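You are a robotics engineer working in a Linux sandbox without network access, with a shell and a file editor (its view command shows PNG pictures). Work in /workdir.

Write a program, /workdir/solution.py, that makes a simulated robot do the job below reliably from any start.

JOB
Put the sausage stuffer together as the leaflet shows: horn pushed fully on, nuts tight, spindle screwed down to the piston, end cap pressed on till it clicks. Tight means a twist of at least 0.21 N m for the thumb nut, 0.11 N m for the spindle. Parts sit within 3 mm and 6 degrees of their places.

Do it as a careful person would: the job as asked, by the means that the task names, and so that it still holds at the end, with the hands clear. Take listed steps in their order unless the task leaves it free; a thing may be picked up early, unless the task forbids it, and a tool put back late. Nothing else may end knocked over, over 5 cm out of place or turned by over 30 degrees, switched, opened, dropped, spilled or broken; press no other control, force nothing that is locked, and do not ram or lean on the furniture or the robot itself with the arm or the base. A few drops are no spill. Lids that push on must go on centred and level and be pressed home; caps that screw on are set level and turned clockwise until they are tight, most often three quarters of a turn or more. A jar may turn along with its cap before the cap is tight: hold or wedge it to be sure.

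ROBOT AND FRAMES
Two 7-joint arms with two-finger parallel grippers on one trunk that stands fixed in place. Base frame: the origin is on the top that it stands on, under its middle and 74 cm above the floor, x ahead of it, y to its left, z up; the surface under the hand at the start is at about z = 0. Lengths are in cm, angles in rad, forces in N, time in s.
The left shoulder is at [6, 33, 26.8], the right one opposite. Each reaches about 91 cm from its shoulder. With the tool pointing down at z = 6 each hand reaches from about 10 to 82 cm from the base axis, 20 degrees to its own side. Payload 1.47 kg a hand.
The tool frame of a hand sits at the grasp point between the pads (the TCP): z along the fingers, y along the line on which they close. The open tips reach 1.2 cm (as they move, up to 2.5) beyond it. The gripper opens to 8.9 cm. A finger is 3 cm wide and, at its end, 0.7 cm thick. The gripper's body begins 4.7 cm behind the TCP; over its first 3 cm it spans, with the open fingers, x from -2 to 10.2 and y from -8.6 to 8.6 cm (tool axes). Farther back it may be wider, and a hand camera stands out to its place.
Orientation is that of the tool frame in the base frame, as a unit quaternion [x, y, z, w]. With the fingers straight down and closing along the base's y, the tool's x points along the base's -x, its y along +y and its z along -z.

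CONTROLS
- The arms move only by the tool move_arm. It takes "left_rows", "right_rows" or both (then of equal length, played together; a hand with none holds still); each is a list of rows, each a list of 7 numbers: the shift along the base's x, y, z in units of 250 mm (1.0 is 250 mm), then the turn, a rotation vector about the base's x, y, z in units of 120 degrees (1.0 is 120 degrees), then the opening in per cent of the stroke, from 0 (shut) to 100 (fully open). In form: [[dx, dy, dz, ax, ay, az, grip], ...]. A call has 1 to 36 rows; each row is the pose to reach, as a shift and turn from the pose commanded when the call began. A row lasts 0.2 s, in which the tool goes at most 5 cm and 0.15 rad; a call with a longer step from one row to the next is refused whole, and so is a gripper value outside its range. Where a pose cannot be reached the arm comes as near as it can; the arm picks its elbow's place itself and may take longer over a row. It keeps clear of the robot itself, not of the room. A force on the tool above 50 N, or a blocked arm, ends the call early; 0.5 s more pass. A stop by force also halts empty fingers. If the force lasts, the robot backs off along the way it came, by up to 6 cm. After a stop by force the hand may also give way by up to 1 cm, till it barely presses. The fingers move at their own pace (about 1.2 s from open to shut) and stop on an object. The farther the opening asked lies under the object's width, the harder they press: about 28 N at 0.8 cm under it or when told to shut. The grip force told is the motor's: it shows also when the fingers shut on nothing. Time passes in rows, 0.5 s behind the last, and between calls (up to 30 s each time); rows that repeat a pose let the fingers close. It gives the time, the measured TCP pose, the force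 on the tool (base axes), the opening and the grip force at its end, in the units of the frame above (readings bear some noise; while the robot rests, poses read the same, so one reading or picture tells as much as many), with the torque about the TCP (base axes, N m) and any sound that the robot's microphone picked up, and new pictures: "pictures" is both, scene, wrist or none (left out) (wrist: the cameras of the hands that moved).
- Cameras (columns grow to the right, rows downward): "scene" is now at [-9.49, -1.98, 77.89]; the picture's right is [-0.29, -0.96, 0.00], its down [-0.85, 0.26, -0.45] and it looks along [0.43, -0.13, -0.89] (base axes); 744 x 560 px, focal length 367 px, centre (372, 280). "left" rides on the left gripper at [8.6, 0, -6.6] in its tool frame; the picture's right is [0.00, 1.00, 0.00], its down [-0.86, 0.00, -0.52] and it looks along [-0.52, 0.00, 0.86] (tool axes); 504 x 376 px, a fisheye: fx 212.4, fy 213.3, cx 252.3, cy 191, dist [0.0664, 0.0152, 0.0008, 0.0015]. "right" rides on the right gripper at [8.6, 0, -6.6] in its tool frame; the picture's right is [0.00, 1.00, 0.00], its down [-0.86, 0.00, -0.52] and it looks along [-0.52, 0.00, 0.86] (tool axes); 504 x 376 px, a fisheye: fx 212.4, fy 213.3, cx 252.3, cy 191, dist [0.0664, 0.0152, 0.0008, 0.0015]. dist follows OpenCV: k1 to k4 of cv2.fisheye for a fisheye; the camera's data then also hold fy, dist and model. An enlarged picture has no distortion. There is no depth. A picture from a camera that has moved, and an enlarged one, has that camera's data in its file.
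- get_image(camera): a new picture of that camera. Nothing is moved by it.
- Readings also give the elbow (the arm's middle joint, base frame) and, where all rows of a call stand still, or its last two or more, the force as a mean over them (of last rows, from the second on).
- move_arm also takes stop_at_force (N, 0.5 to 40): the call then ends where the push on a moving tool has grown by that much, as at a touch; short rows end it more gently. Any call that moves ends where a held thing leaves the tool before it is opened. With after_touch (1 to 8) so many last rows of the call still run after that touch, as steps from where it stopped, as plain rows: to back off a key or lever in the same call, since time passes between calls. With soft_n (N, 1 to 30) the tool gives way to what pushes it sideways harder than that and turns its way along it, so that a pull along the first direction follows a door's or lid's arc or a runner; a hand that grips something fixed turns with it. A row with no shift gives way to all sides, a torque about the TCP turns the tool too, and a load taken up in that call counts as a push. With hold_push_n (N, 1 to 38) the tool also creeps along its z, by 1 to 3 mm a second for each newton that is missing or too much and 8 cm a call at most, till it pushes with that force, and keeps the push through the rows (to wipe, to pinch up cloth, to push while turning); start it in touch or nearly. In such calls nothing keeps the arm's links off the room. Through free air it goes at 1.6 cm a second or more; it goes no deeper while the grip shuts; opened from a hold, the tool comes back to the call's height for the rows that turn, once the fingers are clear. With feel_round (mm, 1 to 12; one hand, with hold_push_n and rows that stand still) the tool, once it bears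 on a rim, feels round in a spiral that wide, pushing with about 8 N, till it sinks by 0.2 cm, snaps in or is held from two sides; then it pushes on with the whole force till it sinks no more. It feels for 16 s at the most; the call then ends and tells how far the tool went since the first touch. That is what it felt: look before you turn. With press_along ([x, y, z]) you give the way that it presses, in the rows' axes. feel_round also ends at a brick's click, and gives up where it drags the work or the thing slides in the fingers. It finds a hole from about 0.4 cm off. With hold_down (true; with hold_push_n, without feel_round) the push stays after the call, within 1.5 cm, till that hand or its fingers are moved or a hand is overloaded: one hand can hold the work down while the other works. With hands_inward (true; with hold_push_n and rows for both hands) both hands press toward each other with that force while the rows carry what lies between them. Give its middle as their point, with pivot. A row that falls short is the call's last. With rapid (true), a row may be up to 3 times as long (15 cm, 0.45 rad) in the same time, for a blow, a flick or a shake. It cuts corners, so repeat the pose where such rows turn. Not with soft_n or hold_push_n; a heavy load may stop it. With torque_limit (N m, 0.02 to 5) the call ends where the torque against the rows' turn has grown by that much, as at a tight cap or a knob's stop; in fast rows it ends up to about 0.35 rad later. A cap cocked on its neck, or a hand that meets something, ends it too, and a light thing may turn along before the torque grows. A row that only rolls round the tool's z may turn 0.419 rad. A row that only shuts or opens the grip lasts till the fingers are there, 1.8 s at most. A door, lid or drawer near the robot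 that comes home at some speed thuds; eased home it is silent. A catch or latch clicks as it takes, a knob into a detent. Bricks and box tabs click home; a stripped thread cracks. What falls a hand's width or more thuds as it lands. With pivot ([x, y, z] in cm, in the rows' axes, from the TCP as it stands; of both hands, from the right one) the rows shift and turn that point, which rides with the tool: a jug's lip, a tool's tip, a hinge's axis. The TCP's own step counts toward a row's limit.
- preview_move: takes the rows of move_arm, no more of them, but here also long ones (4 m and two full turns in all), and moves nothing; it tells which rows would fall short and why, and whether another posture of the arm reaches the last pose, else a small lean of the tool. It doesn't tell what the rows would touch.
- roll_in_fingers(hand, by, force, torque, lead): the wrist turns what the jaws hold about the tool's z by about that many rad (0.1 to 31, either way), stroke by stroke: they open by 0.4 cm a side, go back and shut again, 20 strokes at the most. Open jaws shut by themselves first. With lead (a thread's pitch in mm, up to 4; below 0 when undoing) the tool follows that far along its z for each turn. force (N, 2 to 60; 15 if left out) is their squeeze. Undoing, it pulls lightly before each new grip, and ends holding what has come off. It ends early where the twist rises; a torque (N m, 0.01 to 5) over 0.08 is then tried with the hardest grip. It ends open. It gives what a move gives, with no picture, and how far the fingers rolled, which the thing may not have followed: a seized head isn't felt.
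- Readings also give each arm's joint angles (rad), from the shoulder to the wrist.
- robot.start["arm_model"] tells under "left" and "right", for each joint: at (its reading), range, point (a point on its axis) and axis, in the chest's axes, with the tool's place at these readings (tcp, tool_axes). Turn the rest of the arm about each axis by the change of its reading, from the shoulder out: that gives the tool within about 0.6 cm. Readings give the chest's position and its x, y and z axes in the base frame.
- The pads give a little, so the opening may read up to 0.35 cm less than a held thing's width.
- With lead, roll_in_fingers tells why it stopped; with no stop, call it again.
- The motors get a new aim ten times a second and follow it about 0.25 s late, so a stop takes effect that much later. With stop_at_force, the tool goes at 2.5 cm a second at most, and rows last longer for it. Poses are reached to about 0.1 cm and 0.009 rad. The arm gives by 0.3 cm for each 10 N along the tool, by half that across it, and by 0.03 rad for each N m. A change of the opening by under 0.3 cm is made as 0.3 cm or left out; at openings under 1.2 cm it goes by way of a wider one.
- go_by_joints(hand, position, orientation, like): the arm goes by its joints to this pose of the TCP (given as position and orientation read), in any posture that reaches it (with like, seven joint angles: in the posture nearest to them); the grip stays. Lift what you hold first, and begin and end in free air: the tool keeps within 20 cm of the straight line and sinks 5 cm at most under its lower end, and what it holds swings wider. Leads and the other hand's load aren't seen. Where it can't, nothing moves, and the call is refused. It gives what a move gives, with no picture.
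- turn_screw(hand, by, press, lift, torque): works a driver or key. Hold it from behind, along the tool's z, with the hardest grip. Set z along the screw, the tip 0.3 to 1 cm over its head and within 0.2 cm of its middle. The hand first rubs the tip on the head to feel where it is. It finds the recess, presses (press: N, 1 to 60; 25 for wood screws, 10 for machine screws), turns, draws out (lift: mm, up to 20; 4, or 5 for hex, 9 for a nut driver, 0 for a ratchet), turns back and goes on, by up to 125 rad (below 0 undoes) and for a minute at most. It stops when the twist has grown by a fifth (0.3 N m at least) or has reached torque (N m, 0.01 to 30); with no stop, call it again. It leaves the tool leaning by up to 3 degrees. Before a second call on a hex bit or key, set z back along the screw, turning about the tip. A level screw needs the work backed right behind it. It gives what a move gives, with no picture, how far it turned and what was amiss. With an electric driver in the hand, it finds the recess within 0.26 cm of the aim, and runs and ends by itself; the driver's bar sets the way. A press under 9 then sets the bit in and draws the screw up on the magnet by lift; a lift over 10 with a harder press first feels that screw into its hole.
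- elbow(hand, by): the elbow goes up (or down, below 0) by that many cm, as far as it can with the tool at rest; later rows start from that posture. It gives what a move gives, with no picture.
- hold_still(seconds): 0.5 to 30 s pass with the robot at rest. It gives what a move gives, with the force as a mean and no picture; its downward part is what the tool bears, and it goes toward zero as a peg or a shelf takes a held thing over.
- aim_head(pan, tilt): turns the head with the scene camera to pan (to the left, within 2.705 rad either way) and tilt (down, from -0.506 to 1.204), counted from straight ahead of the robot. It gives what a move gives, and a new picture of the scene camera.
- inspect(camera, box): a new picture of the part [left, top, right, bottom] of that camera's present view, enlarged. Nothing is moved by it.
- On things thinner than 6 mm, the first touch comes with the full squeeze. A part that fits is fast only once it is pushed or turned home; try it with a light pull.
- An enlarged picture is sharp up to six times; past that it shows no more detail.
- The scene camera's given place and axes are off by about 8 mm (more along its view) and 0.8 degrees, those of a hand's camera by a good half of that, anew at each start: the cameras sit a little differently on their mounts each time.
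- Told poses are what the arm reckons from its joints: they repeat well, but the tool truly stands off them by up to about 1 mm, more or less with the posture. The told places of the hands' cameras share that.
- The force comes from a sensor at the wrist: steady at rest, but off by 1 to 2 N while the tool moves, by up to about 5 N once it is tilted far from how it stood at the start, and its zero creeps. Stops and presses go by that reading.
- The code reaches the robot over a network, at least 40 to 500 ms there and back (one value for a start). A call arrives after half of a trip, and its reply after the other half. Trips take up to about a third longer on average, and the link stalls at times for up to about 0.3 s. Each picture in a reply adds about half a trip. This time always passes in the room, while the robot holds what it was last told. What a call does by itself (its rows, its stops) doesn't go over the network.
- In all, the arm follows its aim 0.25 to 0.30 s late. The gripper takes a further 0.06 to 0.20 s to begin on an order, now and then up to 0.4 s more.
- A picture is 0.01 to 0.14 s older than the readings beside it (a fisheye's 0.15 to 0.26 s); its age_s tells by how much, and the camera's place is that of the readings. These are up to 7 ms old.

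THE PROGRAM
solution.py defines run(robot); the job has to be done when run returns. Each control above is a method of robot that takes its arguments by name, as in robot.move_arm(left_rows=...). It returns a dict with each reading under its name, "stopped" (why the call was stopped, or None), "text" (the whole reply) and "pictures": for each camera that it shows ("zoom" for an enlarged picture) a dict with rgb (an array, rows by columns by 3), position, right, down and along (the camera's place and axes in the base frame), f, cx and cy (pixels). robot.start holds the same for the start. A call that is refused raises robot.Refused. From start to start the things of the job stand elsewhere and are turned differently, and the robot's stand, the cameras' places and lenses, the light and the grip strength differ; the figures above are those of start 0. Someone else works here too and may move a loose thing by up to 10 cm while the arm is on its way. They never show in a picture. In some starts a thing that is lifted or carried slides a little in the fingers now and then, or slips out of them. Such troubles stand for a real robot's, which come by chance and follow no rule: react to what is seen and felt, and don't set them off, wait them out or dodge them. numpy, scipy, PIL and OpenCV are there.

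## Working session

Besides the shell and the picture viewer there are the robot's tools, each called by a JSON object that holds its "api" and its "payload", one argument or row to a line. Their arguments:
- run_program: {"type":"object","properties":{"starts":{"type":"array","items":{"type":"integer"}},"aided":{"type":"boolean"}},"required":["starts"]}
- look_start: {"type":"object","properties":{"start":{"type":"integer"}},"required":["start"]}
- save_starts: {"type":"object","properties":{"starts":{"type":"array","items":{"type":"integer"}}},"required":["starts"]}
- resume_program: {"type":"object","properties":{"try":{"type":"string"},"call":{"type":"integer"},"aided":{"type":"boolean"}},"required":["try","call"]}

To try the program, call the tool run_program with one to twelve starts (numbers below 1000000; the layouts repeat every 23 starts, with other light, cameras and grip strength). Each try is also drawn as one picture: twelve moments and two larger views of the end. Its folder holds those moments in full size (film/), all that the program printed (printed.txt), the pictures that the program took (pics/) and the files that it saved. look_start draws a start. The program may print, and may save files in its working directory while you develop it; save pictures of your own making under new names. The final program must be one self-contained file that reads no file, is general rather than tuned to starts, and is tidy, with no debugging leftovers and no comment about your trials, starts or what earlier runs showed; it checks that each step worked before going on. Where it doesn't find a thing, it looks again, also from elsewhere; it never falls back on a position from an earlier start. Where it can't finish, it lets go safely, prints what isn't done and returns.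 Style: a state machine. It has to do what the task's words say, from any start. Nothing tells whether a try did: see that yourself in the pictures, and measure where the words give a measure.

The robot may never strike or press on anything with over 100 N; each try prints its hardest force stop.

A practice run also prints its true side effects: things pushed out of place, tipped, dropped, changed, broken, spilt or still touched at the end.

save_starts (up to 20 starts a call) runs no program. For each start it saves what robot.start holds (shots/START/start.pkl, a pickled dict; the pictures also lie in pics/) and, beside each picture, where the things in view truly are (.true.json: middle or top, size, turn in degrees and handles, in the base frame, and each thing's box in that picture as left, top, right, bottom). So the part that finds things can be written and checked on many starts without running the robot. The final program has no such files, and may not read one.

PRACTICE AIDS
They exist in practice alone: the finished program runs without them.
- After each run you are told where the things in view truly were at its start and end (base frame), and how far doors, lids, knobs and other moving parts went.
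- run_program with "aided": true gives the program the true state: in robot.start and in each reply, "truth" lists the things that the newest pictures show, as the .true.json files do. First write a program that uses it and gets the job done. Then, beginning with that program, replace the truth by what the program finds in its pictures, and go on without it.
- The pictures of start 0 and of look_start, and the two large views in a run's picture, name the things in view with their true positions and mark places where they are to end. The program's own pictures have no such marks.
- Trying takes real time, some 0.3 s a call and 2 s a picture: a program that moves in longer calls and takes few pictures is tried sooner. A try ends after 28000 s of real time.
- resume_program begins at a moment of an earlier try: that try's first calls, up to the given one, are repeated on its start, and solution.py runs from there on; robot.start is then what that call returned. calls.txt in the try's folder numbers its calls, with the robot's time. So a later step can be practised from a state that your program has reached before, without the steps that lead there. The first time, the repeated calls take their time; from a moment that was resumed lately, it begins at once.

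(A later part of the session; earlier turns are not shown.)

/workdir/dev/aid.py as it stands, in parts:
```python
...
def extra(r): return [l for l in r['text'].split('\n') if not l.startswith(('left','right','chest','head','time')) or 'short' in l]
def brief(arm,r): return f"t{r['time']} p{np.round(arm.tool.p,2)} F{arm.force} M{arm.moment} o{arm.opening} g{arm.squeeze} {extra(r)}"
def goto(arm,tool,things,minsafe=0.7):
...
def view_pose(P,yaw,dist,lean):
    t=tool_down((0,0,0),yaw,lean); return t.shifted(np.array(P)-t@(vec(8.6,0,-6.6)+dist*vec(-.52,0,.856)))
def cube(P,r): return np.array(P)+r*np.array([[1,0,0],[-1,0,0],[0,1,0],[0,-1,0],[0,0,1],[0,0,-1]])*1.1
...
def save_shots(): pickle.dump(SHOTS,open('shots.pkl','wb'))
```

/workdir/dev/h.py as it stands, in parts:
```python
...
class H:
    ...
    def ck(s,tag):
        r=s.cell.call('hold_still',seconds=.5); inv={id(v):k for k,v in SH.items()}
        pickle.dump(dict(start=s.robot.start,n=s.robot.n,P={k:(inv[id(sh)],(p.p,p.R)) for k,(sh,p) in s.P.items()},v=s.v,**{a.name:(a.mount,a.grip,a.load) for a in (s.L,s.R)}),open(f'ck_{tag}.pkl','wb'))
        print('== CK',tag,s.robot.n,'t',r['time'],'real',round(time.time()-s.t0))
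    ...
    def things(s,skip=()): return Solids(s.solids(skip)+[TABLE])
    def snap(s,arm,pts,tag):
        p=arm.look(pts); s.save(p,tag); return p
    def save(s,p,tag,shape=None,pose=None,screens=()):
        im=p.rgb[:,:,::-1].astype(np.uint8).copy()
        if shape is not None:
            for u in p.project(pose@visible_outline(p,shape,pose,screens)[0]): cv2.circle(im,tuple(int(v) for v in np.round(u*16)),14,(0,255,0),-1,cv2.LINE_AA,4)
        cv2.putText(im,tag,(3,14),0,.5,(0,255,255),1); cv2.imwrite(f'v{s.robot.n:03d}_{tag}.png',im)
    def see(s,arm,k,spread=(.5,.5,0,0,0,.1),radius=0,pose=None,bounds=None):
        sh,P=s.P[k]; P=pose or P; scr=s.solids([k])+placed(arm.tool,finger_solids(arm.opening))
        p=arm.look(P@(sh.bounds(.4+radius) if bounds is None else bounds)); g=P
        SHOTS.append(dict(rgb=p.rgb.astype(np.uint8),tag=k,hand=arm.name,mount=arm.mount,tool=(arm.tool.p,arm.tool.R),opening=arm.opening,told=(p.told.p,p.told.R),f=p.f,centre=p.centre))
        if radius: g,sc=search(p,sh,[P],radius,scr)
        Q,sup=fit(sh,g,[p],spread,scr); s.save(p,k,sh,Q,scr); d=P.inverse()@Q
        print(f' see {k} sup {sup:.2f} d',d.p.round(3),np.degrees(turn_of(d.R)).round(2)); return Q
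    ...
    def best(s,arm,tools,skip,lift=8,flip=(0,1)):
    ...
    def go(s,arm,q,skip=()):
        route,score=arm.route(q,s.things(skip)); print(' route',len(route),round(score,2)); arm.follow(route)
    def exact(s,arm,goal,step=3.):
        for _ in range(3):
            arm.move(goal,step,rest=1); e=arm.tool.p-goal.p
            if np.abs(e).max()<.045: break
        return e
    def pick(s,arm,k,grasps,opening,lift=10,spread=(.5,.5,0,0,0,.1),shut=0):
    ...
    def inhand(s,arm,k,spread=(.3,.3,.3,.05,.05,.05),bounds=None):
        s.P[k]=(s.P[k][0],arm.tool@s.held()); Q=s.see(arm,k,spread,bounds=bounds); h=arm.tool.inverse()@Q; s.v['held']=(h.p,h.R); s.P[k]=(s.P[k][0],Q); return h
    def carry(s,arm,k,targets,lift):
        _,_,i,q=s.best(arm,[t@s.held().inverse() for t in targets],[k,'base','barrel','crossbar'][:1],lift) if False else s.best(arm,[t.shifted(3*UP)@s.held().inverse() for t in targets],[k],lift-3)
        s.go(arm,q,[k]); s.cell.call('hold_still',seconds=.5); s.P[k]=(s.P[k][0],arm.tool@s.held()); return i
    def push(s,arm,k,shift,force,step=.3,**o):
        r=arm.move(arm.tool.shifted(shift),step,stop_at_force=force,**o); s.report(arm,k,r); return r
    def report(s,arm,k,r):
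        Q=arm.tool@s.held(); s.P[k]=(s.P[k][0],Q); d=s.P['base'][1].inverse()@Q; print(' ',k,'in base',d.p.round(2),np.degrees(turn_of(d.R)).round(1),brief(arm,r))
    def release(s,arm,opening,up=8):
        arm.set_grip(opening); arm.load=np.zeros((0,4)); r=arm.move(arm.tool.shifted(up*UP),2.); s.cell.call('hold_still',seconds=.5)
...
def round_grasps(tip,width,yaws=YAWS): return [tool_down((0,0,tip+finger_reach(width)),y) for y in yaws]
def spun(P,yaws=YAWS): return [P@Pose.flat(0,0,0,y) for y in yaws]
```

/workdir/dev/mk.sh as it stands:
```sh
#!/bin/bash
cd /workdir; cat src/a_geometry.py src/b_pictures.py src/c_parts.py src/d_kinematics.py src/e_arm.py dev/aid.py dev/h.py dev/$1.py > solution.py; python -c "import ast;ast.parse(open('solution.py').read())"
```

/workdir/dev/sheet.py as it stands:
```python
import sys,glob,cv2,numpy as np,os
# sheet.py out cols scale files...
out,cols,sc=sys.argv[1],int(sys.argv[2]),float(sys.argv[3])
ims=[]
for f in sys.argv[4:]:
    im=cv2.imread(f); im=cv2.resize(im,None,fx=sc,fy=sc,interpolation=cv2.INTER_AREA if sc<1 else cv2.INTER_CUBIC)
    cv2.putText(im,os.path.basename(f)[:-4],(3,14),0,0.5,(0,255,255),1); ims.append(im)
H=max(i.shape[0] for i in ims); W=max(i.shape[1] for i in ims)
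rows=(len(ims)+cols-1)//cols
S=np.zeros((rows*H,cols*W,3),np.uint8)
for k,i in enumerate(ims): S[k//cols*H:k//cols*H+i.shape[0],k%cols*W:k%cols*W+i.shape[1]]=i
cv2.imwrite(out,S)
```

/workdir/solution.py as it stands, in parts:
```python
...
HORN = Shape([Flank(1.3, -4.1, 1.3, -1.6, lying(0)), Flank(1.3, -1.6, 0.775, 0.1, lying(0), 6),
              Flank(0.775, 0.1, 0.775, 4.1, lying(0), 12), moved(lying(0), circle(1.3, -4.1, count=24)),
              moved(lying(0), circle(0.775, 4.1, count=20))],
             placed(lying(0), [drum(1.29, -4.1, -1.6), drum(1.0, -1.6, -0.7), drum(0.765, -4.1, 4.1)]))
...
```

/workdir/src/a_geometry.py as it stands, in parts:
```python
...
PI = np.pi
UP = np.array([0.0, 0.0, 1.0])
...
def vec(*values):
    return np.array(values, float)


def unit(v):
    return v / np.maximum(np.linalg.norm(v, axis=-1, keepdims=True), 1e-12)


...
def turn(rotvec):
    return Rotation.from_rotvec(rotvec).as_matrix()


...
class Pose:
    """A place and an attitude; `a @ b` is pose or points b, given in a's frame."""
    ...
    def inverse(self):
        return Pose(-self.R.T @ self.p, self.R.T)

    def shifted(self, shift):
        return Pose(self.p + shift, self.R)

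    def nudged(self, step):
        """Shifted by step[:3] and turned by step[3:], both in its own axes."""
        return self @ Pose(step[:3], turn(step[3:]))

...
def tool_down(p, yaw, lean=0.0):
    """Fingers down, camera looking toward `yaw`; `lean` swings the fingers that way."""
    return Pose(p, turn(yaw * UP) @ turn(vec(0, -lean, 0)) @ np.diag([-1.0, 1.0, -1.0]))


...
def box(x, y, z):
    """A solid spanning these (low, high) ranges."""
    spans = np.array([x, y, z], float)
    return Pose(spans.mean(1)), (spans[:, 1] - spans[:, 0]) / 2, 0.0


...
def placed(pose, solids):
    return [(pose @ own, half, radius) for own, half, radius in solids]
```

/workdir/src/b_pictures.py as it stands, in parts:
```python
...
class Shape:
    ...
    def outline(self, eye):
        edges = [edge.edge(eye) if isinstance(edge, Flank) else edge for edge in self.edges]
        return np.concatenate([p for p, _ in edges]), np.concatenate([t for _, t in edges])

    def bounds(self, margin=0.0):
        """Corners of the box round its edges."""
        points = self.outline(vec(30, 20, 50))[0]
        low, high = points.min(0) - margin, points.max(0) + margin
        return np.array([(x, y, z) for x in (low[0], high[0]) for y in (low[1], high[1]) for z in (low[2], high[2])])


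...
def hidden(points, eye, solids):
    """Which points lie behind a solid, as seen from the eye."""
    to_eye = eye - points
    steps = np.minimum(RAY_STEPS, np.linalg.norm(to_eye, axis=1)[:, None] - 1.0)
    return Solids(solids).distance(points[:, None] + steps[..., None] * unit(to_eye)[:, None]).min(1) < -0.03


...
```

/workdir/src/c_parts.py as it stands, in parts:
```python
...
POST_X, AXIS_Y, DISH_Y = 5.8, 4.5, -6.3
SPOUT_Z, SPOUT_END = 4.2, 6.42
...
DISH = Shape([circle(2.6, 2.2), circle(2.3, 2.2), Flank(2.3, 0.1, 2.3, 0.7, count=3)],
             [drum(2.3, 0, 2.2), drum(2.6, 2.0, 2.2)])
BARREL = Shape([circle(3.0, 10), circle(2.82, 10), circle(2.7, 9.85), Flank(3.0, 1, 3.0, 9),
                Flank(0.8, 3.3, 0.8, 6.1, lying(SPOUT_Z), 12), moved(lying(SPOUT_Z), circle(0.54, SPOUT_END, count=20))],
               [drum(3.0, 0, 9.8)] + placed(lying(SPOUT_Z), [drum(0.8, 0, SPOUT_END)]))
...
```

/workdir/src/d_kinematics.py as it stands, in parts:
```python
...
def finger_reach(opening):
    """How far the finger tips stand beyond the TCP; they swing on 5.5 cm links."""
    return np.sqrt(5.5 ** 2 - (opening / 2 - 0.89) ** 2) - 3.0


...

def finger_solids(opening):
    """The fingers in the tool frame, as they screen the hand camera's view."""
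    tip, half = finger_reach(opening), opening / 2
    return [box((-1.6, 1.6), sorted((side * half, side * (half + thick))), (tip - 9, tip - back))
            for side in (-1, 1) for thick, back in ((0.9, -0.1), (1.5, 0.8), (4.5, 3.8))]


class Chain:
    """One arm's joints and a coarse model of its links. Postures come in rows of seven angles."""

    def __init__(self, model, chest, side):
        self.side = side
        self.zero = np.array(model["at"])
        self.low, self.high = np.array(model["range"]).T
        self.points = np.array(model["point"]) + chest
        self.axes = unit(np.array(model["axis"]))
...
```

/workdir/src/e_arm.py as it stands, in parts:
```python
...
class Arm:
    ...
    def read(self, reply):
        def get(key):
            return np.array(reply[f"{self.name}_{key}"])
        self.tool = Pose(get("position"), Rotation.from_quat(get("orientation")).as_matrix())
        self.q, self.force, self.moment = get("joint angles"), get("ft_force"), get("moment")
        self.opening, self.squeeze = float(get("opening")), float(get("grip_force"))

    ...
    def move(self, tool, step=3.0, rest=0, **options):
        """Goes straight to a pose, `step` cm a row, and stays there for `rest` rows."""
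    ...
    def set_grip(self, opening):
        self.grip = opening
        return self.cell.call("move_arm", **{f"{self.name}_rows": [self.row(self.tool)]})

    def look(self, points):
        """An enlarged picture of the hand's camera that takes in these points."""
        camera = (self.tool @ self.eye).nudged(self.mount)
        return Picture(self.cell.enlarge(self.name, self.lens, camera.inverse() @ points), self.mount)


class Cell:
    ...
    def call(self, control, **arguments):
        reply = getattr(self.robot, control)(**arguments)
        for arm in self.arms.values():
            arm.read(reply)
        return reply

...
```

{"api": "run_program", "payload": {
  "starts": [4],
  "aided": true
}}

```text
start 4: the program ran to its end; ended at 107 s after 81 calls; force stops 0; side effects: none; picture: runs/009_start4/film.png
truly, at the start (base frame, cm): stuffer base middle [29.3, 4.2, 7.9], turned -93.0 degrees; drip dish middle [39.4, -23.7, 1.1], turned 152.0 degrees; stuffer barrel middle [27.7, -15.0, 5.0], turned -8.0 degrees; stuffing horn middle [34.4, 27.5, 2.7], turned -79.0 degrees; piston middle [17.9, -11.7, 2.1], turned -125.0 degrees; crossbar middle [36.3, -41.8, 0.6], turned -88.0 degrees; spacer ring middle [44.4, 37.6, 0.4], turned 20.0 degrees; crank middle [49.8, 28.9, 2.2], turned -176.0 degrees; thumb nut middle [20.6, -27.3, 0.7], turned 122.0 degrees; thumb nut middle [41.6, -9.2, 0.7], turned 101.0 degrees; spindle middle [35.6, 21.1, 6.6], turned -79.0 degrees; end cap middle [15.7, 29.2, 0.9], turned 4.0 degrees; leaflet middle [57.7, -7.5, 13.3], turned -94.0 degrees; parts rest middle [34.9, 24.5, 1.6], turned -79.0 degrees
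truly, at the end (base frame, cm): stuffer base middle [29.3, 4.2, 7.9], turned -93.0 degrees; drip dish middle [23.0, 4.6, 2.1], turned -160.0 degrees; stuffer barrel middle [32.2, 4.1, 6.0], turned -91.0 degrees; stuffing horn middle [34.4, 27.5, 2.7], turned -79.0 degrees; piston middle [17.9, -11.7, 2.1], turned -125.0 degrees; crossbar middle [36.3, -41.8, 0.6], turned -88.0 degrees; spacer ring middle [44.4, 37.6, 0.4], turned 20.0 degrees; crank middle [49.8, 28.9, 2.2], turned -176.0 degrees; thumb nut middle [20.6, -27.3, 0.7], turned 122.0 degrees; thumb nut middle [41.6, -9.2, 0.7], turned 101.0 degrees; spindle middle [35.6, 21.1, 6.6], turned -79.0 degrees; end cap middle [15.7, 29.2, 0.9], turned 4.0 degrees; parts rest middle [34.9, 24.5, 1.6], turned -79.0 degrees; leaflet middle [57.7, -7.5, 13.3], turned -94.0 degrees
 real 34
 best right 6 safety 2.85 [ 0.27 -0.27  0.    2.62 -0.    0.8  -2.38]
 route 2 1.59
 see dish sup 0.93 d [0.02  0.017 0.   ] [0. 0. 0.]
 down [ 0.02  0.06 -0.03] t49.1 p[ 39.39 -23.65   3.3 ] F[0.  0.  0.1] M[-0.01  0.    0.  ] o7.0 g0.0 []
 shut t51.3 p[ 39.39 -23.65   3.32] F[0.1 0.  0.2] M[0.   0.01 0.  ] o5.17 g16.3 []
 lifted t54.3 p[ 39.42 -23.78  13.3 ] F[ 0.   0.1 -0.1] M[-0.01  0.01  0.  ] o5.17 g16.9 []
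 best right 10 safety 2.94 [ 1.15 -0.03  0.    2.41  0.    0.77 -2.47]
 route 4 1.81
 see dish sup 0.86 d [ 0.093 -0.125 -0.009] [0.2  0.09 0.  ]
 see base sup 0.56 d [-0.011 -0.439 -0.056] [ 0.    0.   -0.03]
[ 0.06753122 -0.04012707  0.03725128]
  dish in base [ 0.02 -6.11  1.54] [  0.4  -0.3 -59.9] t68.0 p[22.87  4.52  4.81] F[ 1.6 -1.1  0.8] M[-0.03 -0.03  0.02] o5.17 g16.0 ["stopped in row 5 (right hand): the force on the tool changed by as much as was asked; the commanded pose now lies on the row's line, as far along as the tool got"]
  dish in base [-0.   -6.24  1.66] [  0.3  -0.1 -59.9] t69.2 p[22.74  4.53  4.93] F[1.9 1.  1.2] M[-0.03 -0.03 -0.02] o5.17 g17.0 []
 see dish sup 0.47 d [ 0.311 -0.093  0.357] [-1.66 -3.63 -0.  ]
dish [ 0.07352803 -6.55927056  2.01330586]
== CK dish 57 t 74.3 real 64
 best right 2 safety 2.75 [ 0.73 -0.57  0.    2.7  -0.    1.01 -1.49]
 route 2 1.38
 see barrel sup 0.80 d [-0.066  0.059  0.   ] [ 0.   0.  -1.5]
 down [-0.05  0.05  0.01] t82.0 p[ 27.83 -13.2   10.09] F[-0.1  0.   0.2] M[-0.01 -0.02  0.01] o8.05 g0.1 []
 shut t84.2 p[ 27.84 -13.2   10.09] F[-0.6 -0.4  0.9] M[ 0.02 -0.04  0.01] o5.96 g27.6 []
 lifted t86.8 p[ 27.91 -13.33  18.07] F[-0.2  0.2 -3.5] M[-0.02 -0.03  0.  ] o5.96 g28.0 []
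 best right 0 safety 2.7 [ 0.94 -0.05  0.    1.98 -0.    1.22  0.21]
 route 4 1.23
 see barrel sup 0.90 d [ 0.07  -0.058 -0.028] [-0.18 -0.07  0.  ]
 see base sup 0.89 d [0.057 0.519 0.034] [0.   0.   0.55]
[0.01538667 0.00147253 0.03315676]
  barrel in base [-0.05  4.43  1.01] [-0.3  0.   0.2] t99.9 p[33.94  4.09 11.11] F[-0.3  0.  -2.5] M[ 0.01 -0.03  0.01] o5.96 g27.5 ["stopped in row 16 (right hand): the force on the tool changed by as much as was asked; the commanded pose now lies on the row's line, as far along as the tool got"]
  barrel in base [-0.06  4.44  1.01] [-0.3  0.   0.2] t101.0 p[33.95  4.1  11.11] F[-0.2 -0.2 -3. ] M[-0.01 -0.01  0.  ] o5.96 g27.1 []
 see barrel sup 0.85 d [ 0.002  0.038 -0.025] [ 0.28 -0.16  2.38]
barrel [-0.05914612  4.47569164  0.9883595 ]
== CK barrel 81 t 106.6 real 96
```

```bash
cd /workdir; head -8 runs/009_start4/printed.txt | cut -c1-200; python dev/sheet.py pics/s.png 4 0.9 runs/009_start4/v*.png
```

```text
cal left 4 0.81 [ 0.0124 -0.0476  0.      0.      0.      0.001  -0.1356 -0.0793 -0.8218
  0.0055  0.0022  0.0022]
cal right 4 0.82 [ 0.0038  0.0567  0.      0.      0.     -0.0014  0.3275 -0.0663  0.1986
 -0.0007  0.003  -0.0005]
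== CK cal 31 t 40.6 real 34
 best right 6 safety 2.85 [ 0.27 -0.27  0.    2.62 -0.    0.8  -2.38]
 route 2 1.59
 see dish sup 0.93 d [0.02  0.017 0.   ] [0. 0. 0.]
```

View /workdir/pics/s.png

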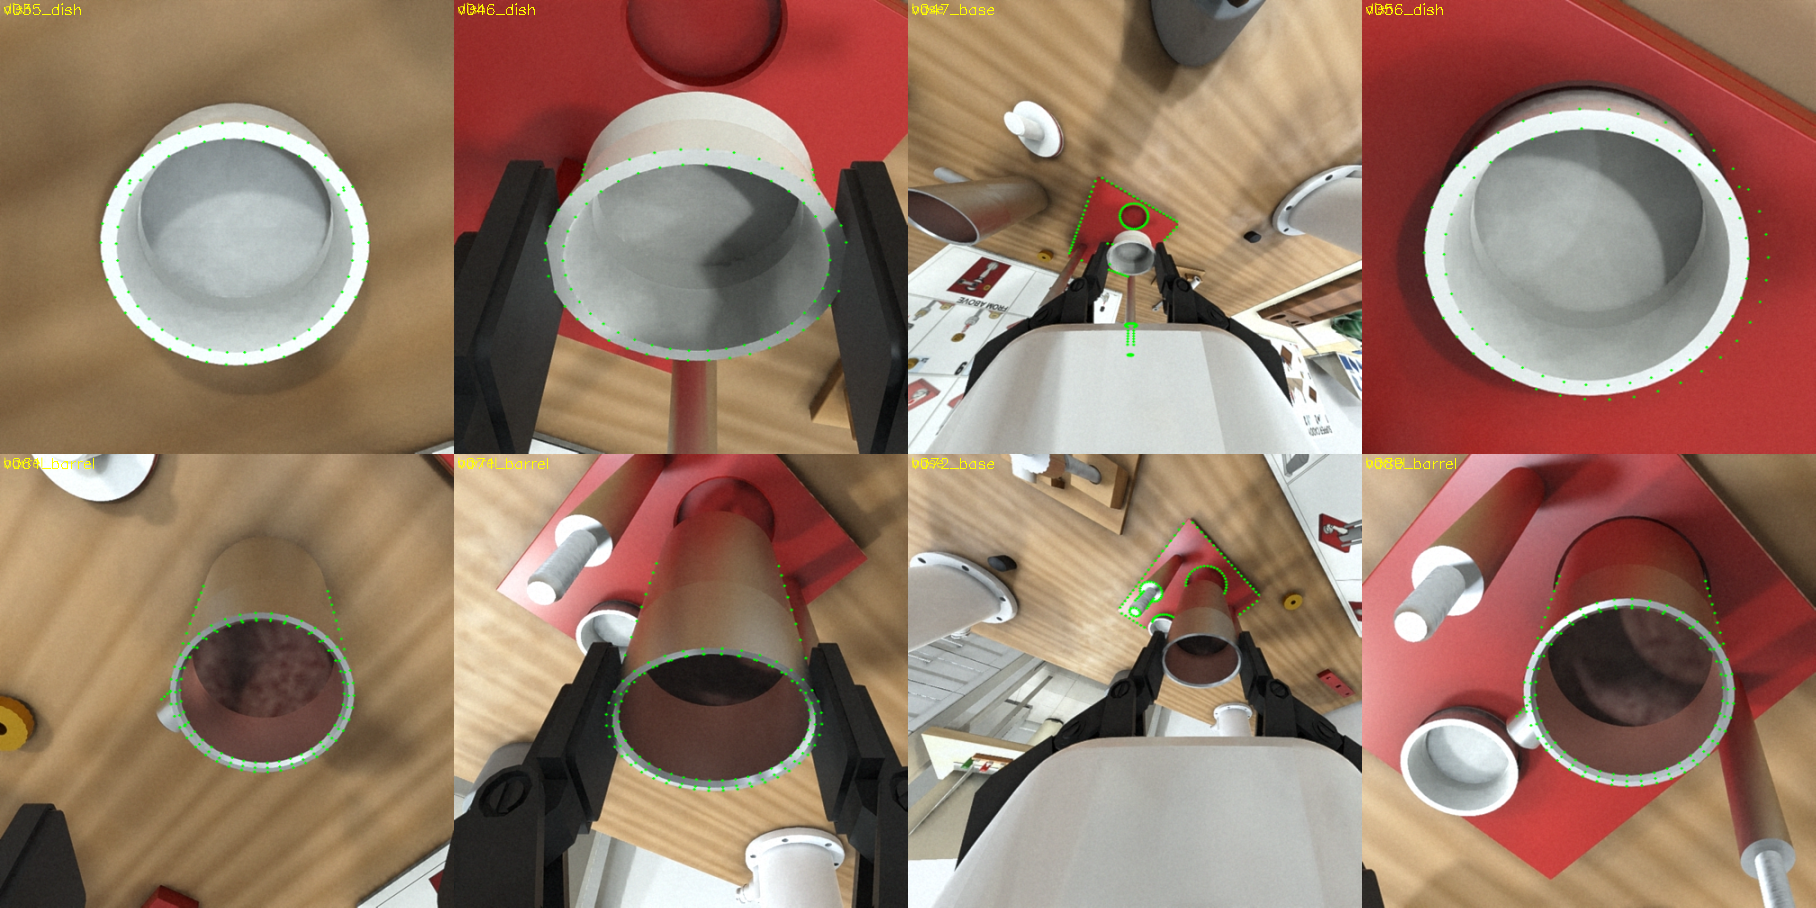

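```bash
cd /workdir; python - <<'E'
s=open('src/d_kinematics.py').read()
a=s.index('def finger_solids'); b=s.index('class Chain:')
s=s[:a]+'''def gripper_screens(opening):
    """The fingers and the palm in the tool frame, as they hide things from the hand's camera."""
    tip, half = finger_reach(opening), opening / 2
    return [box((-2.2, 2.2), (-4.2, 4.2), (-12, -4.4))] + [
        box((-1.6, 1.6), sorted((side * half, side * (half + thick))), (tip - 9, tip - back))
        for side in (-1, 1) for thick, back in ((0.9, -0.1), (1.5, 0.8), (4.5, 3.8))]


'''+s[b:]
open('src/d_kinematics.py','w').write(s)
s=open('dev/h.py').read()
s=s.replace('finger_solids','gripper_screens')
s=s.replace("p=arm.look(P@(sh.bounds(.4+radius) if bounds is None else bounds)); g=P","""cam=(arm.tool@arm.eye).nudged(arm.mount); W=P@sh.outline(P.inverse()@cam.p)[0]; W=W[~hidden(W,cam.p,scr+placed(P,sh.solids))]
        if bounds is not None: W=W[unit(W-cam.p)@unit(P@bounds-cam.p)>np.cos(.5)]
        p=arm.look((W[:,None]+(.5+radius)*np.r_[np.eye(3),-np.eye(3)]).reshape(-1,3)); g=P""")
s=s.replace("cv2.putText(im,tag,(3,14),0,.5,(0,255,255),1); ","")
open('dev/h.py','w').write(s)
E
cat > dev/e6.py <<'E'
def run(robot):
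    h=H(robot,'/workdir/runs/009_start4/ck_barrel.pkl'); L,R=h.L,h.R
    try:
        B=h.P['base'][1]; h.P['dish']=(DISH,B@Pose((0,DISH_Y,1.0)))
        goto(R,tool_down((36,-34,38),PI),h.things())
        g=tool_down((0,.7,finger_reach(2.6)-.7),PI/2); lean=Pose(R=turn(vec(0,-.35,0)))
        sh,P=h.P['horn']; L.set_grip(4.6); _,_,i,q=h.best(L,[P@lean@g],['horn','rest'],10); h.go(L,q); h.cell.call('hold_still',seconds=.5)
        P=h.see(L,'horn',radius=.6); t=P@lean@g; L.move(t@Pose((0,0,-3))); r=L.move(t,1.,rest=1,stop_at_force=8); print(brief(L,r))
        print(brief(L,L.set_grip(0))); hd=L.tool.inverse()@P@lean; h.v['held']=(hd.p,hd.R); L.move(t.shifted(14*UP),2.); h.cell.call('hold_still',seconds=.5)
        h.inhand(L,'horn',(.3,.3,.3,.1,0,.05)); L.load=np.array([[*(hd@vec(0,y,0)),1.3] for y in(-3,0,3)])
        T=h.P['barrel'][1]@Pose((0,-SPOUT_END-4.1,SPOUT_Z)); h.carry(L,'horn',[T.shifted(-1.5*T.R[:,1])],7)
        hd=h.inhand(L,'horn',(.3,.3,.3,.1,0,.05)); Bar=h.see(L,'barrel',(.3,.3,.2,.01,.01,.1)); T=Bar@Pose((0,-SPOUT_END-4.1,SPOUT_Z)); d=T.R[:,1]
        print(h.exact(L,T.shifted(-.8*d)@hd.inverse())); h.cell.call('hold_still',seconds=.5)
        hd=h.inhand(L,'horn',(.3,.3,.3,.1,0,.05)); h.P['barrel']=(BARREL,Bar); Bar=h.see(L,'barrel',(.3,.3,.2,.01,.01,.1)); h.P['barrel']=(BARREL,Bar); T=Bar@Pose((0,-SPOUT_END-4.1,SPOUT_Z)); d=T.R[:,1]
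        print(h.exact(L,T.shifted(-.4*d)@hd.inverse())); h.ck('hornready')
        for k in range(14):
            r=L.move(L.tool.shifted(.25*d),.25,rest=2); h.report(L,'horn',r)
            if np.linalg.norm(L.force)>25: break
        h.inhand(L,'horn',(.3,.5,.3,.1,0,.05)); h.see(L,'barrel',(.5,.5,.2,.05,.05,.1),radius=1); h.see(L,'base',(.5,.5,.1,0,0,.05),radius=1.5)
    finally: save_shots()
E
dev/mk.sh e6
```

```text
(no output)
```

{"api": "resume_program", "payload": {
  "try": "009_start4",
  "call": 81,
  "aided": true
}}

```text
start 4: the program ran to its end; ended at 163 s after 45 calls; force stops 0; side effects: st horn is still touched; picture: runs/010_start4/film.png
truly, at the start (base frame, cm): stuffer base middle [29.3, 4.2, 7.9], turned -93.0 degrees; drip dish middle [39.4, -23.7, 1.1], turned 152.0 degrees; stuffer barrel middle [27.7, -15.0, 5.0], turned -8.0 degrees; stuffing horn middle [34.4, 27.5, 2.7], turned -79.0 degrees; piston middle [17.9, -11.7, 2.1], turned -125.0 degrees; crossbar middle [36.3, -41.8, 0.6], turned -88.0 degrees; spacer ring middle [44.4, 37.6, 0.4], turned 20.0 degrees; crank middle [49.8, 28.9, 2.2], turned -176.0 degrees; thumb nut middle [20.6, -27.3, 0.7], turned 122.0 degrees; thumb nut middle [41.6, -9.2, 0.7], turned 101.0 degrees; spindle middle [35.6, 21.1, 6.6], turned -79.0 degrees; end cap middle [15.7, 29.2, 0.9], turned 4.0 degrees; leaflet middle [57.7, -7.5, 13.3], turned -94.0 degrees; parts rest middle [34.9, 24.5, 1.6], turned -79.0 degrees
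truly, at the end (base frame, cm): stuffer base middle [29.3, 4.2, 7.9], turned -93.0 degrees; drip dish middle [23.1, 4.6, 2.1], turned -160.0 degrees; stuffer barrel middle [32.7, 4.0, 6.4], turned -91.0 degrees; stuffing horn middle [24.5, 4.1, 5.0], turned -83.0 degrees; piston middle [17.9, -11.7, 2.1], turned -125.0 degrees; crossbar middle [36.3, -41.8, 0.6], turned -88.0 degrees; spacer ring middle [44.4, 37.6, 0.4], turned 20.0 degrees; crank middle [49.8, 28.9, 2.2], turned -176.0 degrees; thumb nut middle [20.6, -27.3, 0.7], turned 122.0 degrees; thumb nut middle [41.6, -9.2, 0.7], turned 101.0 degrees; spindle middle [35.6, 21.1, 6.6], turned -79.0 degrees; end cap middle [15.7, 29.2, 0.9], turned 4.0 degrees; parts rest middle [34.9, 24.5, 1.6], turned -79.0 degrees; leaflet middle [57.7, -7.5, 13.3], turned -94.0 degrees
54  0.   ] [0.   0.   0.22]
t121.2 p[34.95 28.12  4.38] F[0.6 0.5 0.2] M[-0.07  0.08 -0.03] o4.64 g0.1 []
t122.6 p[34.94 28.11  4.4 ] F[1.  0.6 0.9] M[-0.1   0.1  -0.04] o2.56 g28.2 []
 see horn sup 0.93 d [ 0.061 -0.037 -0.001] [-0.01  0.   -0.06]
 best left 0 safety 2.6 [ 1.05 -0.34  0.    2.65  0.    0.82 -2.09]
 route 4 -1.28
 see horn sup 0.88 d [-0.066 -0.004 -0.011] [-0.08  0.   -0.01]
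 see barrel sup 0.80 d [-0.014 -0.031  0.012] [0.15 0.11 0.  ]
[ 0.01306942 -0.00383614 -0.08067587]
 see horn sup 0.89 d [-0.026  0.006  0.008] [ 0.13 -0.    0.05]
 see barrel sup 0.11 d [ 0.129  0.    -0.01 ] [ 0.    0.03 -1.13]
[-0.01672526 -0.02680874 -0.04249058]
== CK hornready 111 t 147.1 real 33
  horn in base [ 0.37 -6.19  5.12] [-0.3 -0.3  1.3] t148.4 p[23.93  3.99  6.94] F[-0.5  0.1  0. ] M[-0.02 -0.08 -0.01] o2.56 g28.0 []
  horn in base [ 0.36 -6.    5.11] [-0.3 -0.3  1.3] t149.6 p[24.12  3.99  6.93] F[-1.3  0.6  0.2] M[-0.03 -0.08  0.02] o2.56 g28.5 []
  horn in base [ 0.23 -5.89  5.12] [-0.3 -0.1  1.3] t150.9 p[24.24  4.11  6.94] F[-6.1  1.7  2.6] M[ 0.03 -0.1   0.09] o2.56 g27.8 []
  horn in base [ 0.17 -5.8   5.11] [-0.4 -0.   1.2] t152.2 p[24.33  4.16  6.93] F[-8.   2.4  3.1] M[ 0.01 -0.04  0.09] o2.56 g27.7 []
  horn in base [ 0.15 -5.66  5.04] [-0.5  0.1  1.1] t153.4 p[24.48  4.17  6.85] F[-10.4   2.4   2.1] M[0.01 0.   0.1 ] o2.56 g28.2 []
  horn in base [ 0.15 -5.45  5.03] [-0.5  0.1  1.1] t154.7 p[24.69  4.16  6.84] F[-11.9   3.2   2.5] M[-0.01  0.01  0.11] o2.56 g28.1 []
  horn in base [ 0.18 -5.38  5.05] [-0.7  0.2  1.1] t156.0 p[24.76  4.13  6.86] F[-14.1   3.6   4.1] M[0.   0.06 0.12] o2.56 g27.9 []
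  horn in base [ 0.2  -5.02  5.26] [-0.7 -0.   0.9] t157.2 p[25.12  4.1   7.07] F[-15.3   3.    7.5] M[-0.03  0.06  0.08] o2.56 g28.3 []
  horn in base [ 0.19 -4.97  5.28] [-0.9 -0.   0.8] t158.7 p[25.18  4.1   7.09] F[-18.7   3.4   9. ] M[-0.07  0.14  0.1 ] o2.56 g27.7 []
  horn in base [ 0.21 -4.76  5.32] [-0.9  0.1  0.8] t159.9 p[25.39  4.07  7.13] F[-19.7   3.4  10.3] M[-0.02  0.18  0.12] o2.56 g27.1 []
  horn in base [ 0.19 -4.52  5.24] [-0.9 -0.2  0.8] t161.2 p[25.63  4.09  7.05] F[-20.    1.9   9.5] M[-0.11  0.19  0.12] o2.56 g27.8 []
  horn in base [ 0.17 -4.5   5.26] [-1.   0.1  0.7] t162.4 p[25.65  4.1   7.07] F[-24.3   1.5  10.8] M[-0.06  0.19  0.11] o2.52 g27.8 []
 see horn sup 0.38 d [ 0.047 -0.337  0.251] [-1.46  0.    0.07]
 see barrel sup 0.00 d [0. 0. 0.] [0. 0. 0.]
 see base sup 0.65 d [-0.037 -0.158 -0.032] [ 0.    0.   -0.39]
```

```bash
cd /workdir; python dev/sheet.py pics/s.png 5 0.8 runs/010_start4/v*.png
```

```text
(no output)
```

View /workdir/pics/s.png

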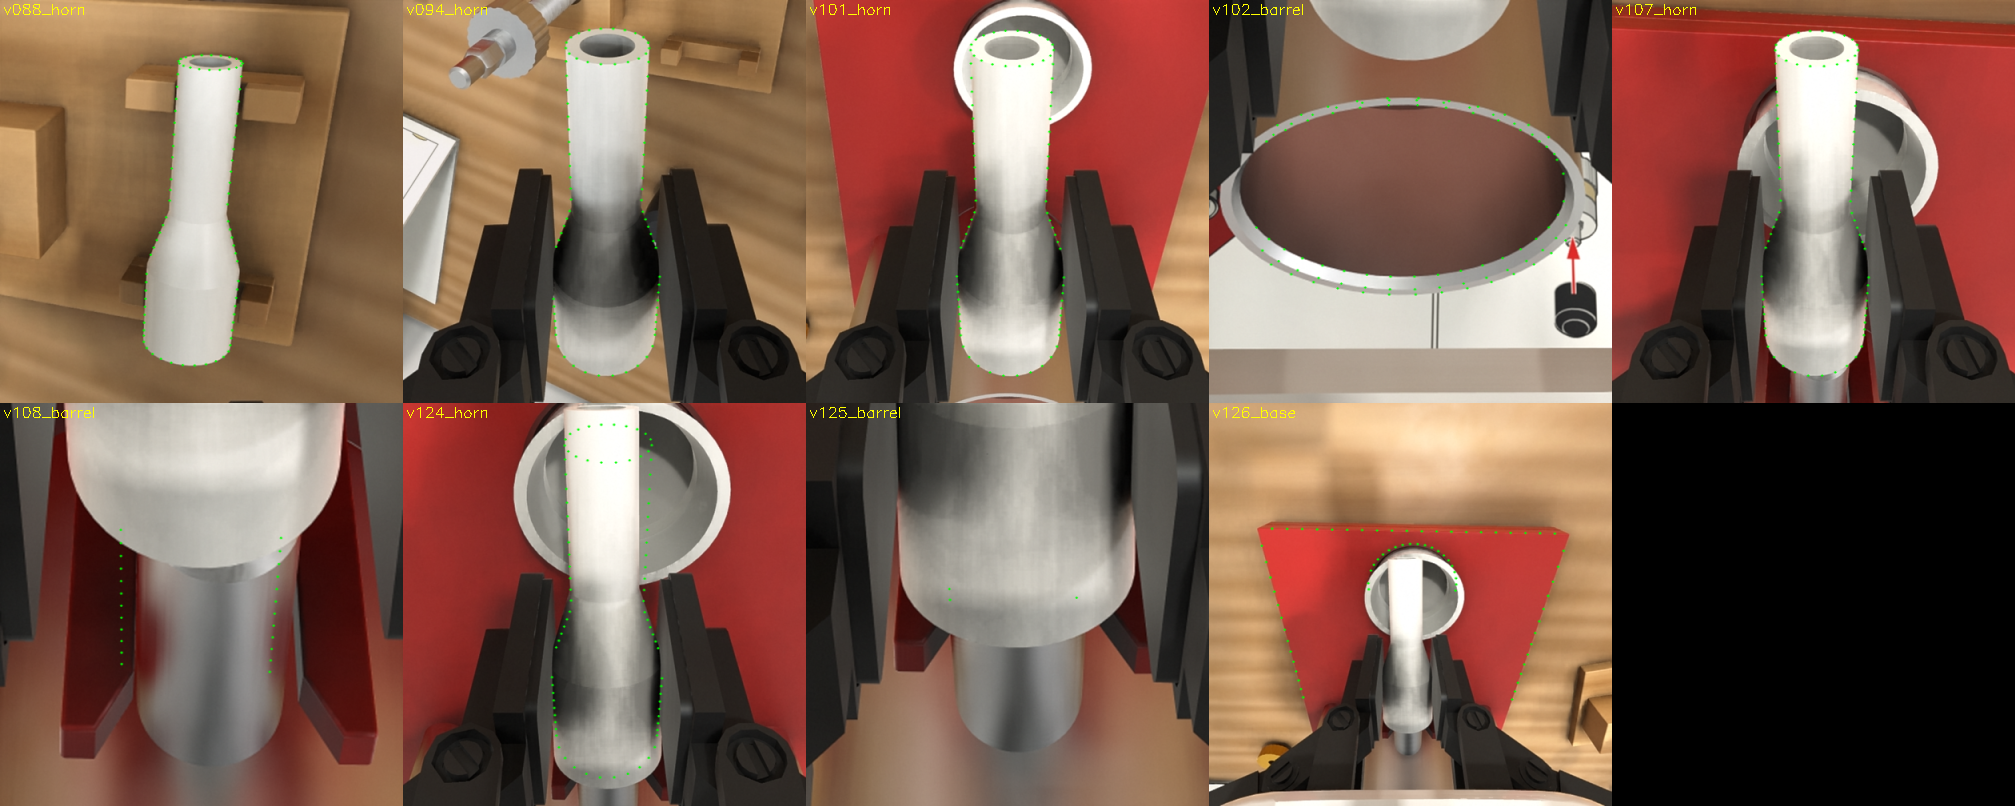

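```bash
cd /workdir; cat > dev/e7.py <<'E'
def run(robot):
    h=H(robot,'/workdir/runs/010_start4/ck_hornready.pkl'); L,R=h.L,h.R
    try:
        B=h.P['base'][1]; h.P['barrel']=(BARREL,B@Pose((0,AXIS_Y,1.0))); d=B.R[:,1]
        L.move(L.tool.shifted(-2.5*d)); h.cell.call('hold_still',seconds=.5)
        hd=h.inhand(L,'horn',(.3,.3,.3,.1,0,.05)); Bar=h.see(L,'barrel',(.1,.1,.1,0,0,.05),radius=.3); h.P['barrel']=(BARREL,Bar); T=Bar@Pose((0,-SPOUT_END-4.1,SPOUT_Z)); d=T.R[:,1]
        print(h.exact(L,T.shifted(-.3*d)@hd.inverse())); h.ck('hornready'); t0=L.tool
        for k in range(14):
            r=L.move(L.tool.shifted(.25*d),.25,rest=2); h.report(L,'horn',r)
            if np.linalg.norm(L.force)>25: break
            if k in(3,7): h.snap(L,L.tool@cube((0,0,2),5),'push')
        h.snap(L,L.tool@cube((0,0,2),5),'push')
        goto(R,view_pose(B@vec(0,0,5),PI/2+.3,30,.5),h.things()); h.cell.call('hold_still',seconds=.5); h.snap(R,cube(B@vec(0,0,5),8),'side')
    finally: save_shots()
E
dev/mk.sh e7
```

```text
(no output)
```

{"api": "resume_program", "payload": {
  "try": "010_start4",
  "call": 111,
  "aided": true
}}

```text
start 4: the program ran to its end; ended at 179 s after 28 calls; force stops 0; side effects: st horn is still touched; picture: runs/011_start4/film.png
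truly, at the start (base frame, cm): stuffer base middle [29.3, 4.2, 7.9], turned -93.0 degrees; drip dish middle [39.4, -23.7, 1.1], turned 152.0 degrees; stuffer barrel middle [27.7, -15.0, 5.0], turned -8.0 degrees; stuffing horn middle [34.4, 27.5, 2.7], turned -79.0 degrees; piston middle [17.9, -11.7, 2.1], turned -125.0 degrees; crossbar middle [36.3, -41.8, 0.6], turned -88.0 degrees; spacer ring middle [44.4, 37.6, 0.4], turned 20.0 degrees; crank middle [49.8, 28.9, 2.2], turned -176.0 degrees; thumb nut middle [20.6, -27.3, 0.7], turned 122.0 degrees; thumb nut middle [41.6, -9.2, 0.7], turned 101.0 degrees; spindle middle [35.6, 21.1, 6.6], turned -79.0 degrees; end cap middle [15.7, 29.2, 0.9], turned 4.0 degrees; leaflet middle [57.7, -7.5, 13.3], turned -94.0 degrees; parts rest middle [34.9, 24.5, 1.6], turned -79.0 degrees
truly, at the end (base frame, cm): stuffer base middle [29.3, 4.2, 7.9], turned -93.0 degrees; drip dish middle [23.0, 4.6, 2.1], turned -160.0 degrees; stuffer barrel middle [32.2, 4.0, 6.0], turned -92.0 degrees; stuffing horn middle [25.7, 4.2, 5.2], turned -92.0 degrees; piston middle [17.9, -11.7, 2.1], turned -125.0 degrees; crossbar middle [36.3, -41.8, 0.6], turned -88.0 degrees; spacer ring middle [44.4, 37.6, 0.4], turned 20.0 degrees; crank middle [49.8, 28.9, 2.2], turned -176.0 degrees; thumb nut middle [20.6, -27.3, 0.7], turned 122.0 degrees; thumb nut middle [41.6, -9.2, 0.7], turned 101.0 degrees; spindle middle [35.6, 21.1, 6.6], turned -79.0 degrees; end cap middle [15.7, 29.2, 0.9], turned 4.0 degrees; parts rest middle [34.9, 24.5, 1.6], turned -79.0 degrees; leaflet middle [57.7, -7.5, 13.3], turned -94.0 degrees
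 see horn sup 0.87 d [0.046 0.001 0.011] [-0.05 -0.   -0.15]
 see barrel sup 0.85 d [-0.022 -0.222  0.083] [0.   0.   0.89]
[ 0.02861785  0.01623239 -0.08486513]
== CK hornready 119 t 153.9 real 6
  horn in base [ 0.14 -6.3   5.23] [-0.3  0.3  1.1] t155.3 p[23.83  4.25  7.04] F[-0.4  0.1  0.1] M[-0.02 -0.06  0.  ] o2.56 g27.6 []
  horn in base [ 0.16 -5.99  5.27] [-0.3  0.3  1.1] t156.8 p[24.14  4.22  7.08] F[-0.4  0.1 -0.1] M[-0.01 -0.06  0.  ] o2.56 g27.6 []
  horn in base [ 0.16 -5.83  5.26] [-0.3  0.3  1.1] t158.3 p[24.3   4.21  7.07] F[-0.7 -0.1  0. ] M[ 0.01 -0.05  0.  ] o2.56 g27.3 []
  horn in base [ 0.12 -5.65  5.21] [-0.4  0.3  0.8] t159.8 p[24.48  4.24  7.02] F[-5.1 -0.6  1.3] M[-0.01 -0.02 -0.02] o2.56 g28.1 []
  horn in base [ 0.14 -5.5   5.24] [-0.5  0.4  0.9] t161.4 p[24.64  4.21  7.05] F[-6.5  0.6  1.9] M[-0.02  0.02  0.  ] o2.56 g27.6 []
  horn in base [ 0.12 -5.35  5.23] [-0.5  0.4  0.8] t162.9 p[24.79  4.22  7.04] F[-8.3  0.8  2.7] M[-0.01  0.    0.01] o2.56 g28.3 []
  horn in base [ 0.11 -5.14  5.24] [-0.5  0.5  0.8] t164.3 p[25.    4.22  7.05] F[-9.2  0.9  2.6] M[0.02 0.   0.02] o2.56 g28.4 []
  horn in base [ 0.12 -4.9   5.24] [-0.5  0.5  0.8] t165.8 p[25.24  4.2   7.05] F[-9.6  0.7  3.2] M[ 0.03 -0.01  0.02] o2.56 g28.0 []
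  horn in base [ 0.12 -4.69  5.27] [-0.5  0.4  0.7] t167.4 p[25.45  4.19  7.08] F[-9.7 -0.5  3.2] M[ 0.01  0.02 -0.02] o2.56 g28.1 []
  horn in base [ 0.1  -4.4   5.25] [-0.5  0.5  0.8] t168.9 p[25.74  4.2   7.06] F[-9.3  0.4  3.3] M[0.01 0.01 0.  ] o2.56 g27.7 []
  horn in base [ 0.11 -4.15  5.22] [-0.5  0.5  0.8] t170.4 p[25.99  4.18  7.03] F[-9.6  0.7  2.8] M[-0.02  0.02  0.01] o2.56 g27.3 []
  horn in base [ 0.13 -3.93  5.2 ] [-0.5  0.5  0.8] t171.8 p[26.21  4.15  7.01] F[-9.5  0.7  2.9] M[0.03 0.01 0.01] o2.56 g28.0 []
  horn in base [ 0.1  -3.76  5.21] [-0.6  0.4  0.7] t173.3 p[26.38  4.17  7.01] F[-12.2   0.9   3.8] M[ 0.02  0.01 -0.02] o2.56 g28.1 []
  horn in base [ 0.08 -3.75  5.21] [-0.8  0.5  0.4] t174.8 p[26.4   4.18  7.01] F[-16.9   1.5   5.6] M[ 0.    0.12 -0.05] o2.56 g27.6 []
```

```bash
cd /workdir
cat > dev/e8.py <<'E'
def run(robot):
    h=H(robot,'/workdir/runs/011_start4/ck_hornready.pkl'); L,R=h.L,h.R
    try:
        B=h.P['base'][1]; d=h.P['barrel'][1].R[:,1]
        h.push(L,'horn',3.4*d,20,step=.2); h.report(L,'horn',h.cell.call('hold_still',seconds=.5))
        h.push(L,'horn',-.2*d,30); h.release(L,4.6,10); P=h.see(L,'horn',(.3,.5,.1,.02,0,.05)); h.P['horn']=(HORN,P); print('horn',(B.inverse()@P).p)
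        goto(L,tool_down((30,42,38),PI),h.things()); h.ck('horn')
        h.pick(R,'piston',round_grasps(2.8,1.8),4.0,spread=(.5,.5,0,0,0,0))
        T=spun(B@Pose((0,AXIS_Y,11.0))); i=h.carry(R,'piston',T,6)
        hd=h.inhand(R,'piston',(.3,.3,.3,.05,.05,0)); h.P['barrel']=(BARREL,B@Pose((0,AXIS_Y,1.))); Bar=h.see(R,'barrel',(.2,.2,.1,0,0,.05)); h.P['barrel']=(BARREL,Bar)
        T=Pose(Bar@vec(0,0,10),T[i].R); print(h.exact(R,T.shifted(.4*UP)@hd.inverse())); h.ck('pistonready')
        for k in range(16):
            r=R.move(R.tool.shifted(-.35*UP),.35,rest=1); h.report(R,'piston',r)
            if np.linalg.norm(R.force)>18: break
        h.snap(R,R.tool@cube((0,0,2),4),'push'); h.ck('pistonin')
    finally: save_shots()
E
sed -i 's/print(.  .,k,.in base.,d.p.round(2),np.degrees(turn_of(d.R)).round(1),brief(arm,r))/XX/' dev/h.py
python - <<'E'
s=open('/workdir/dev/aid.py').read()
s=s.replace('''def brief(arm,r): return f"t{r['time']} p{np.round(arm.tool.p,2)} F{arm.force} M{arm.moment} o{arm.opening} g{arm.squeeze} {extra(r)}"''','''def brief(arm,r): return f"F{arm.force} M{arm.moment} o{arm.opening} g{arm.squeeze} {[e.replace('; the commanded pose now lies on the row','')[:150] for e in extra(r)] or ''}"''')
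open('/workdir/dev/aid.py','w').write(s)
E
dev/mk.sh e8
```

```text
(no output)
```

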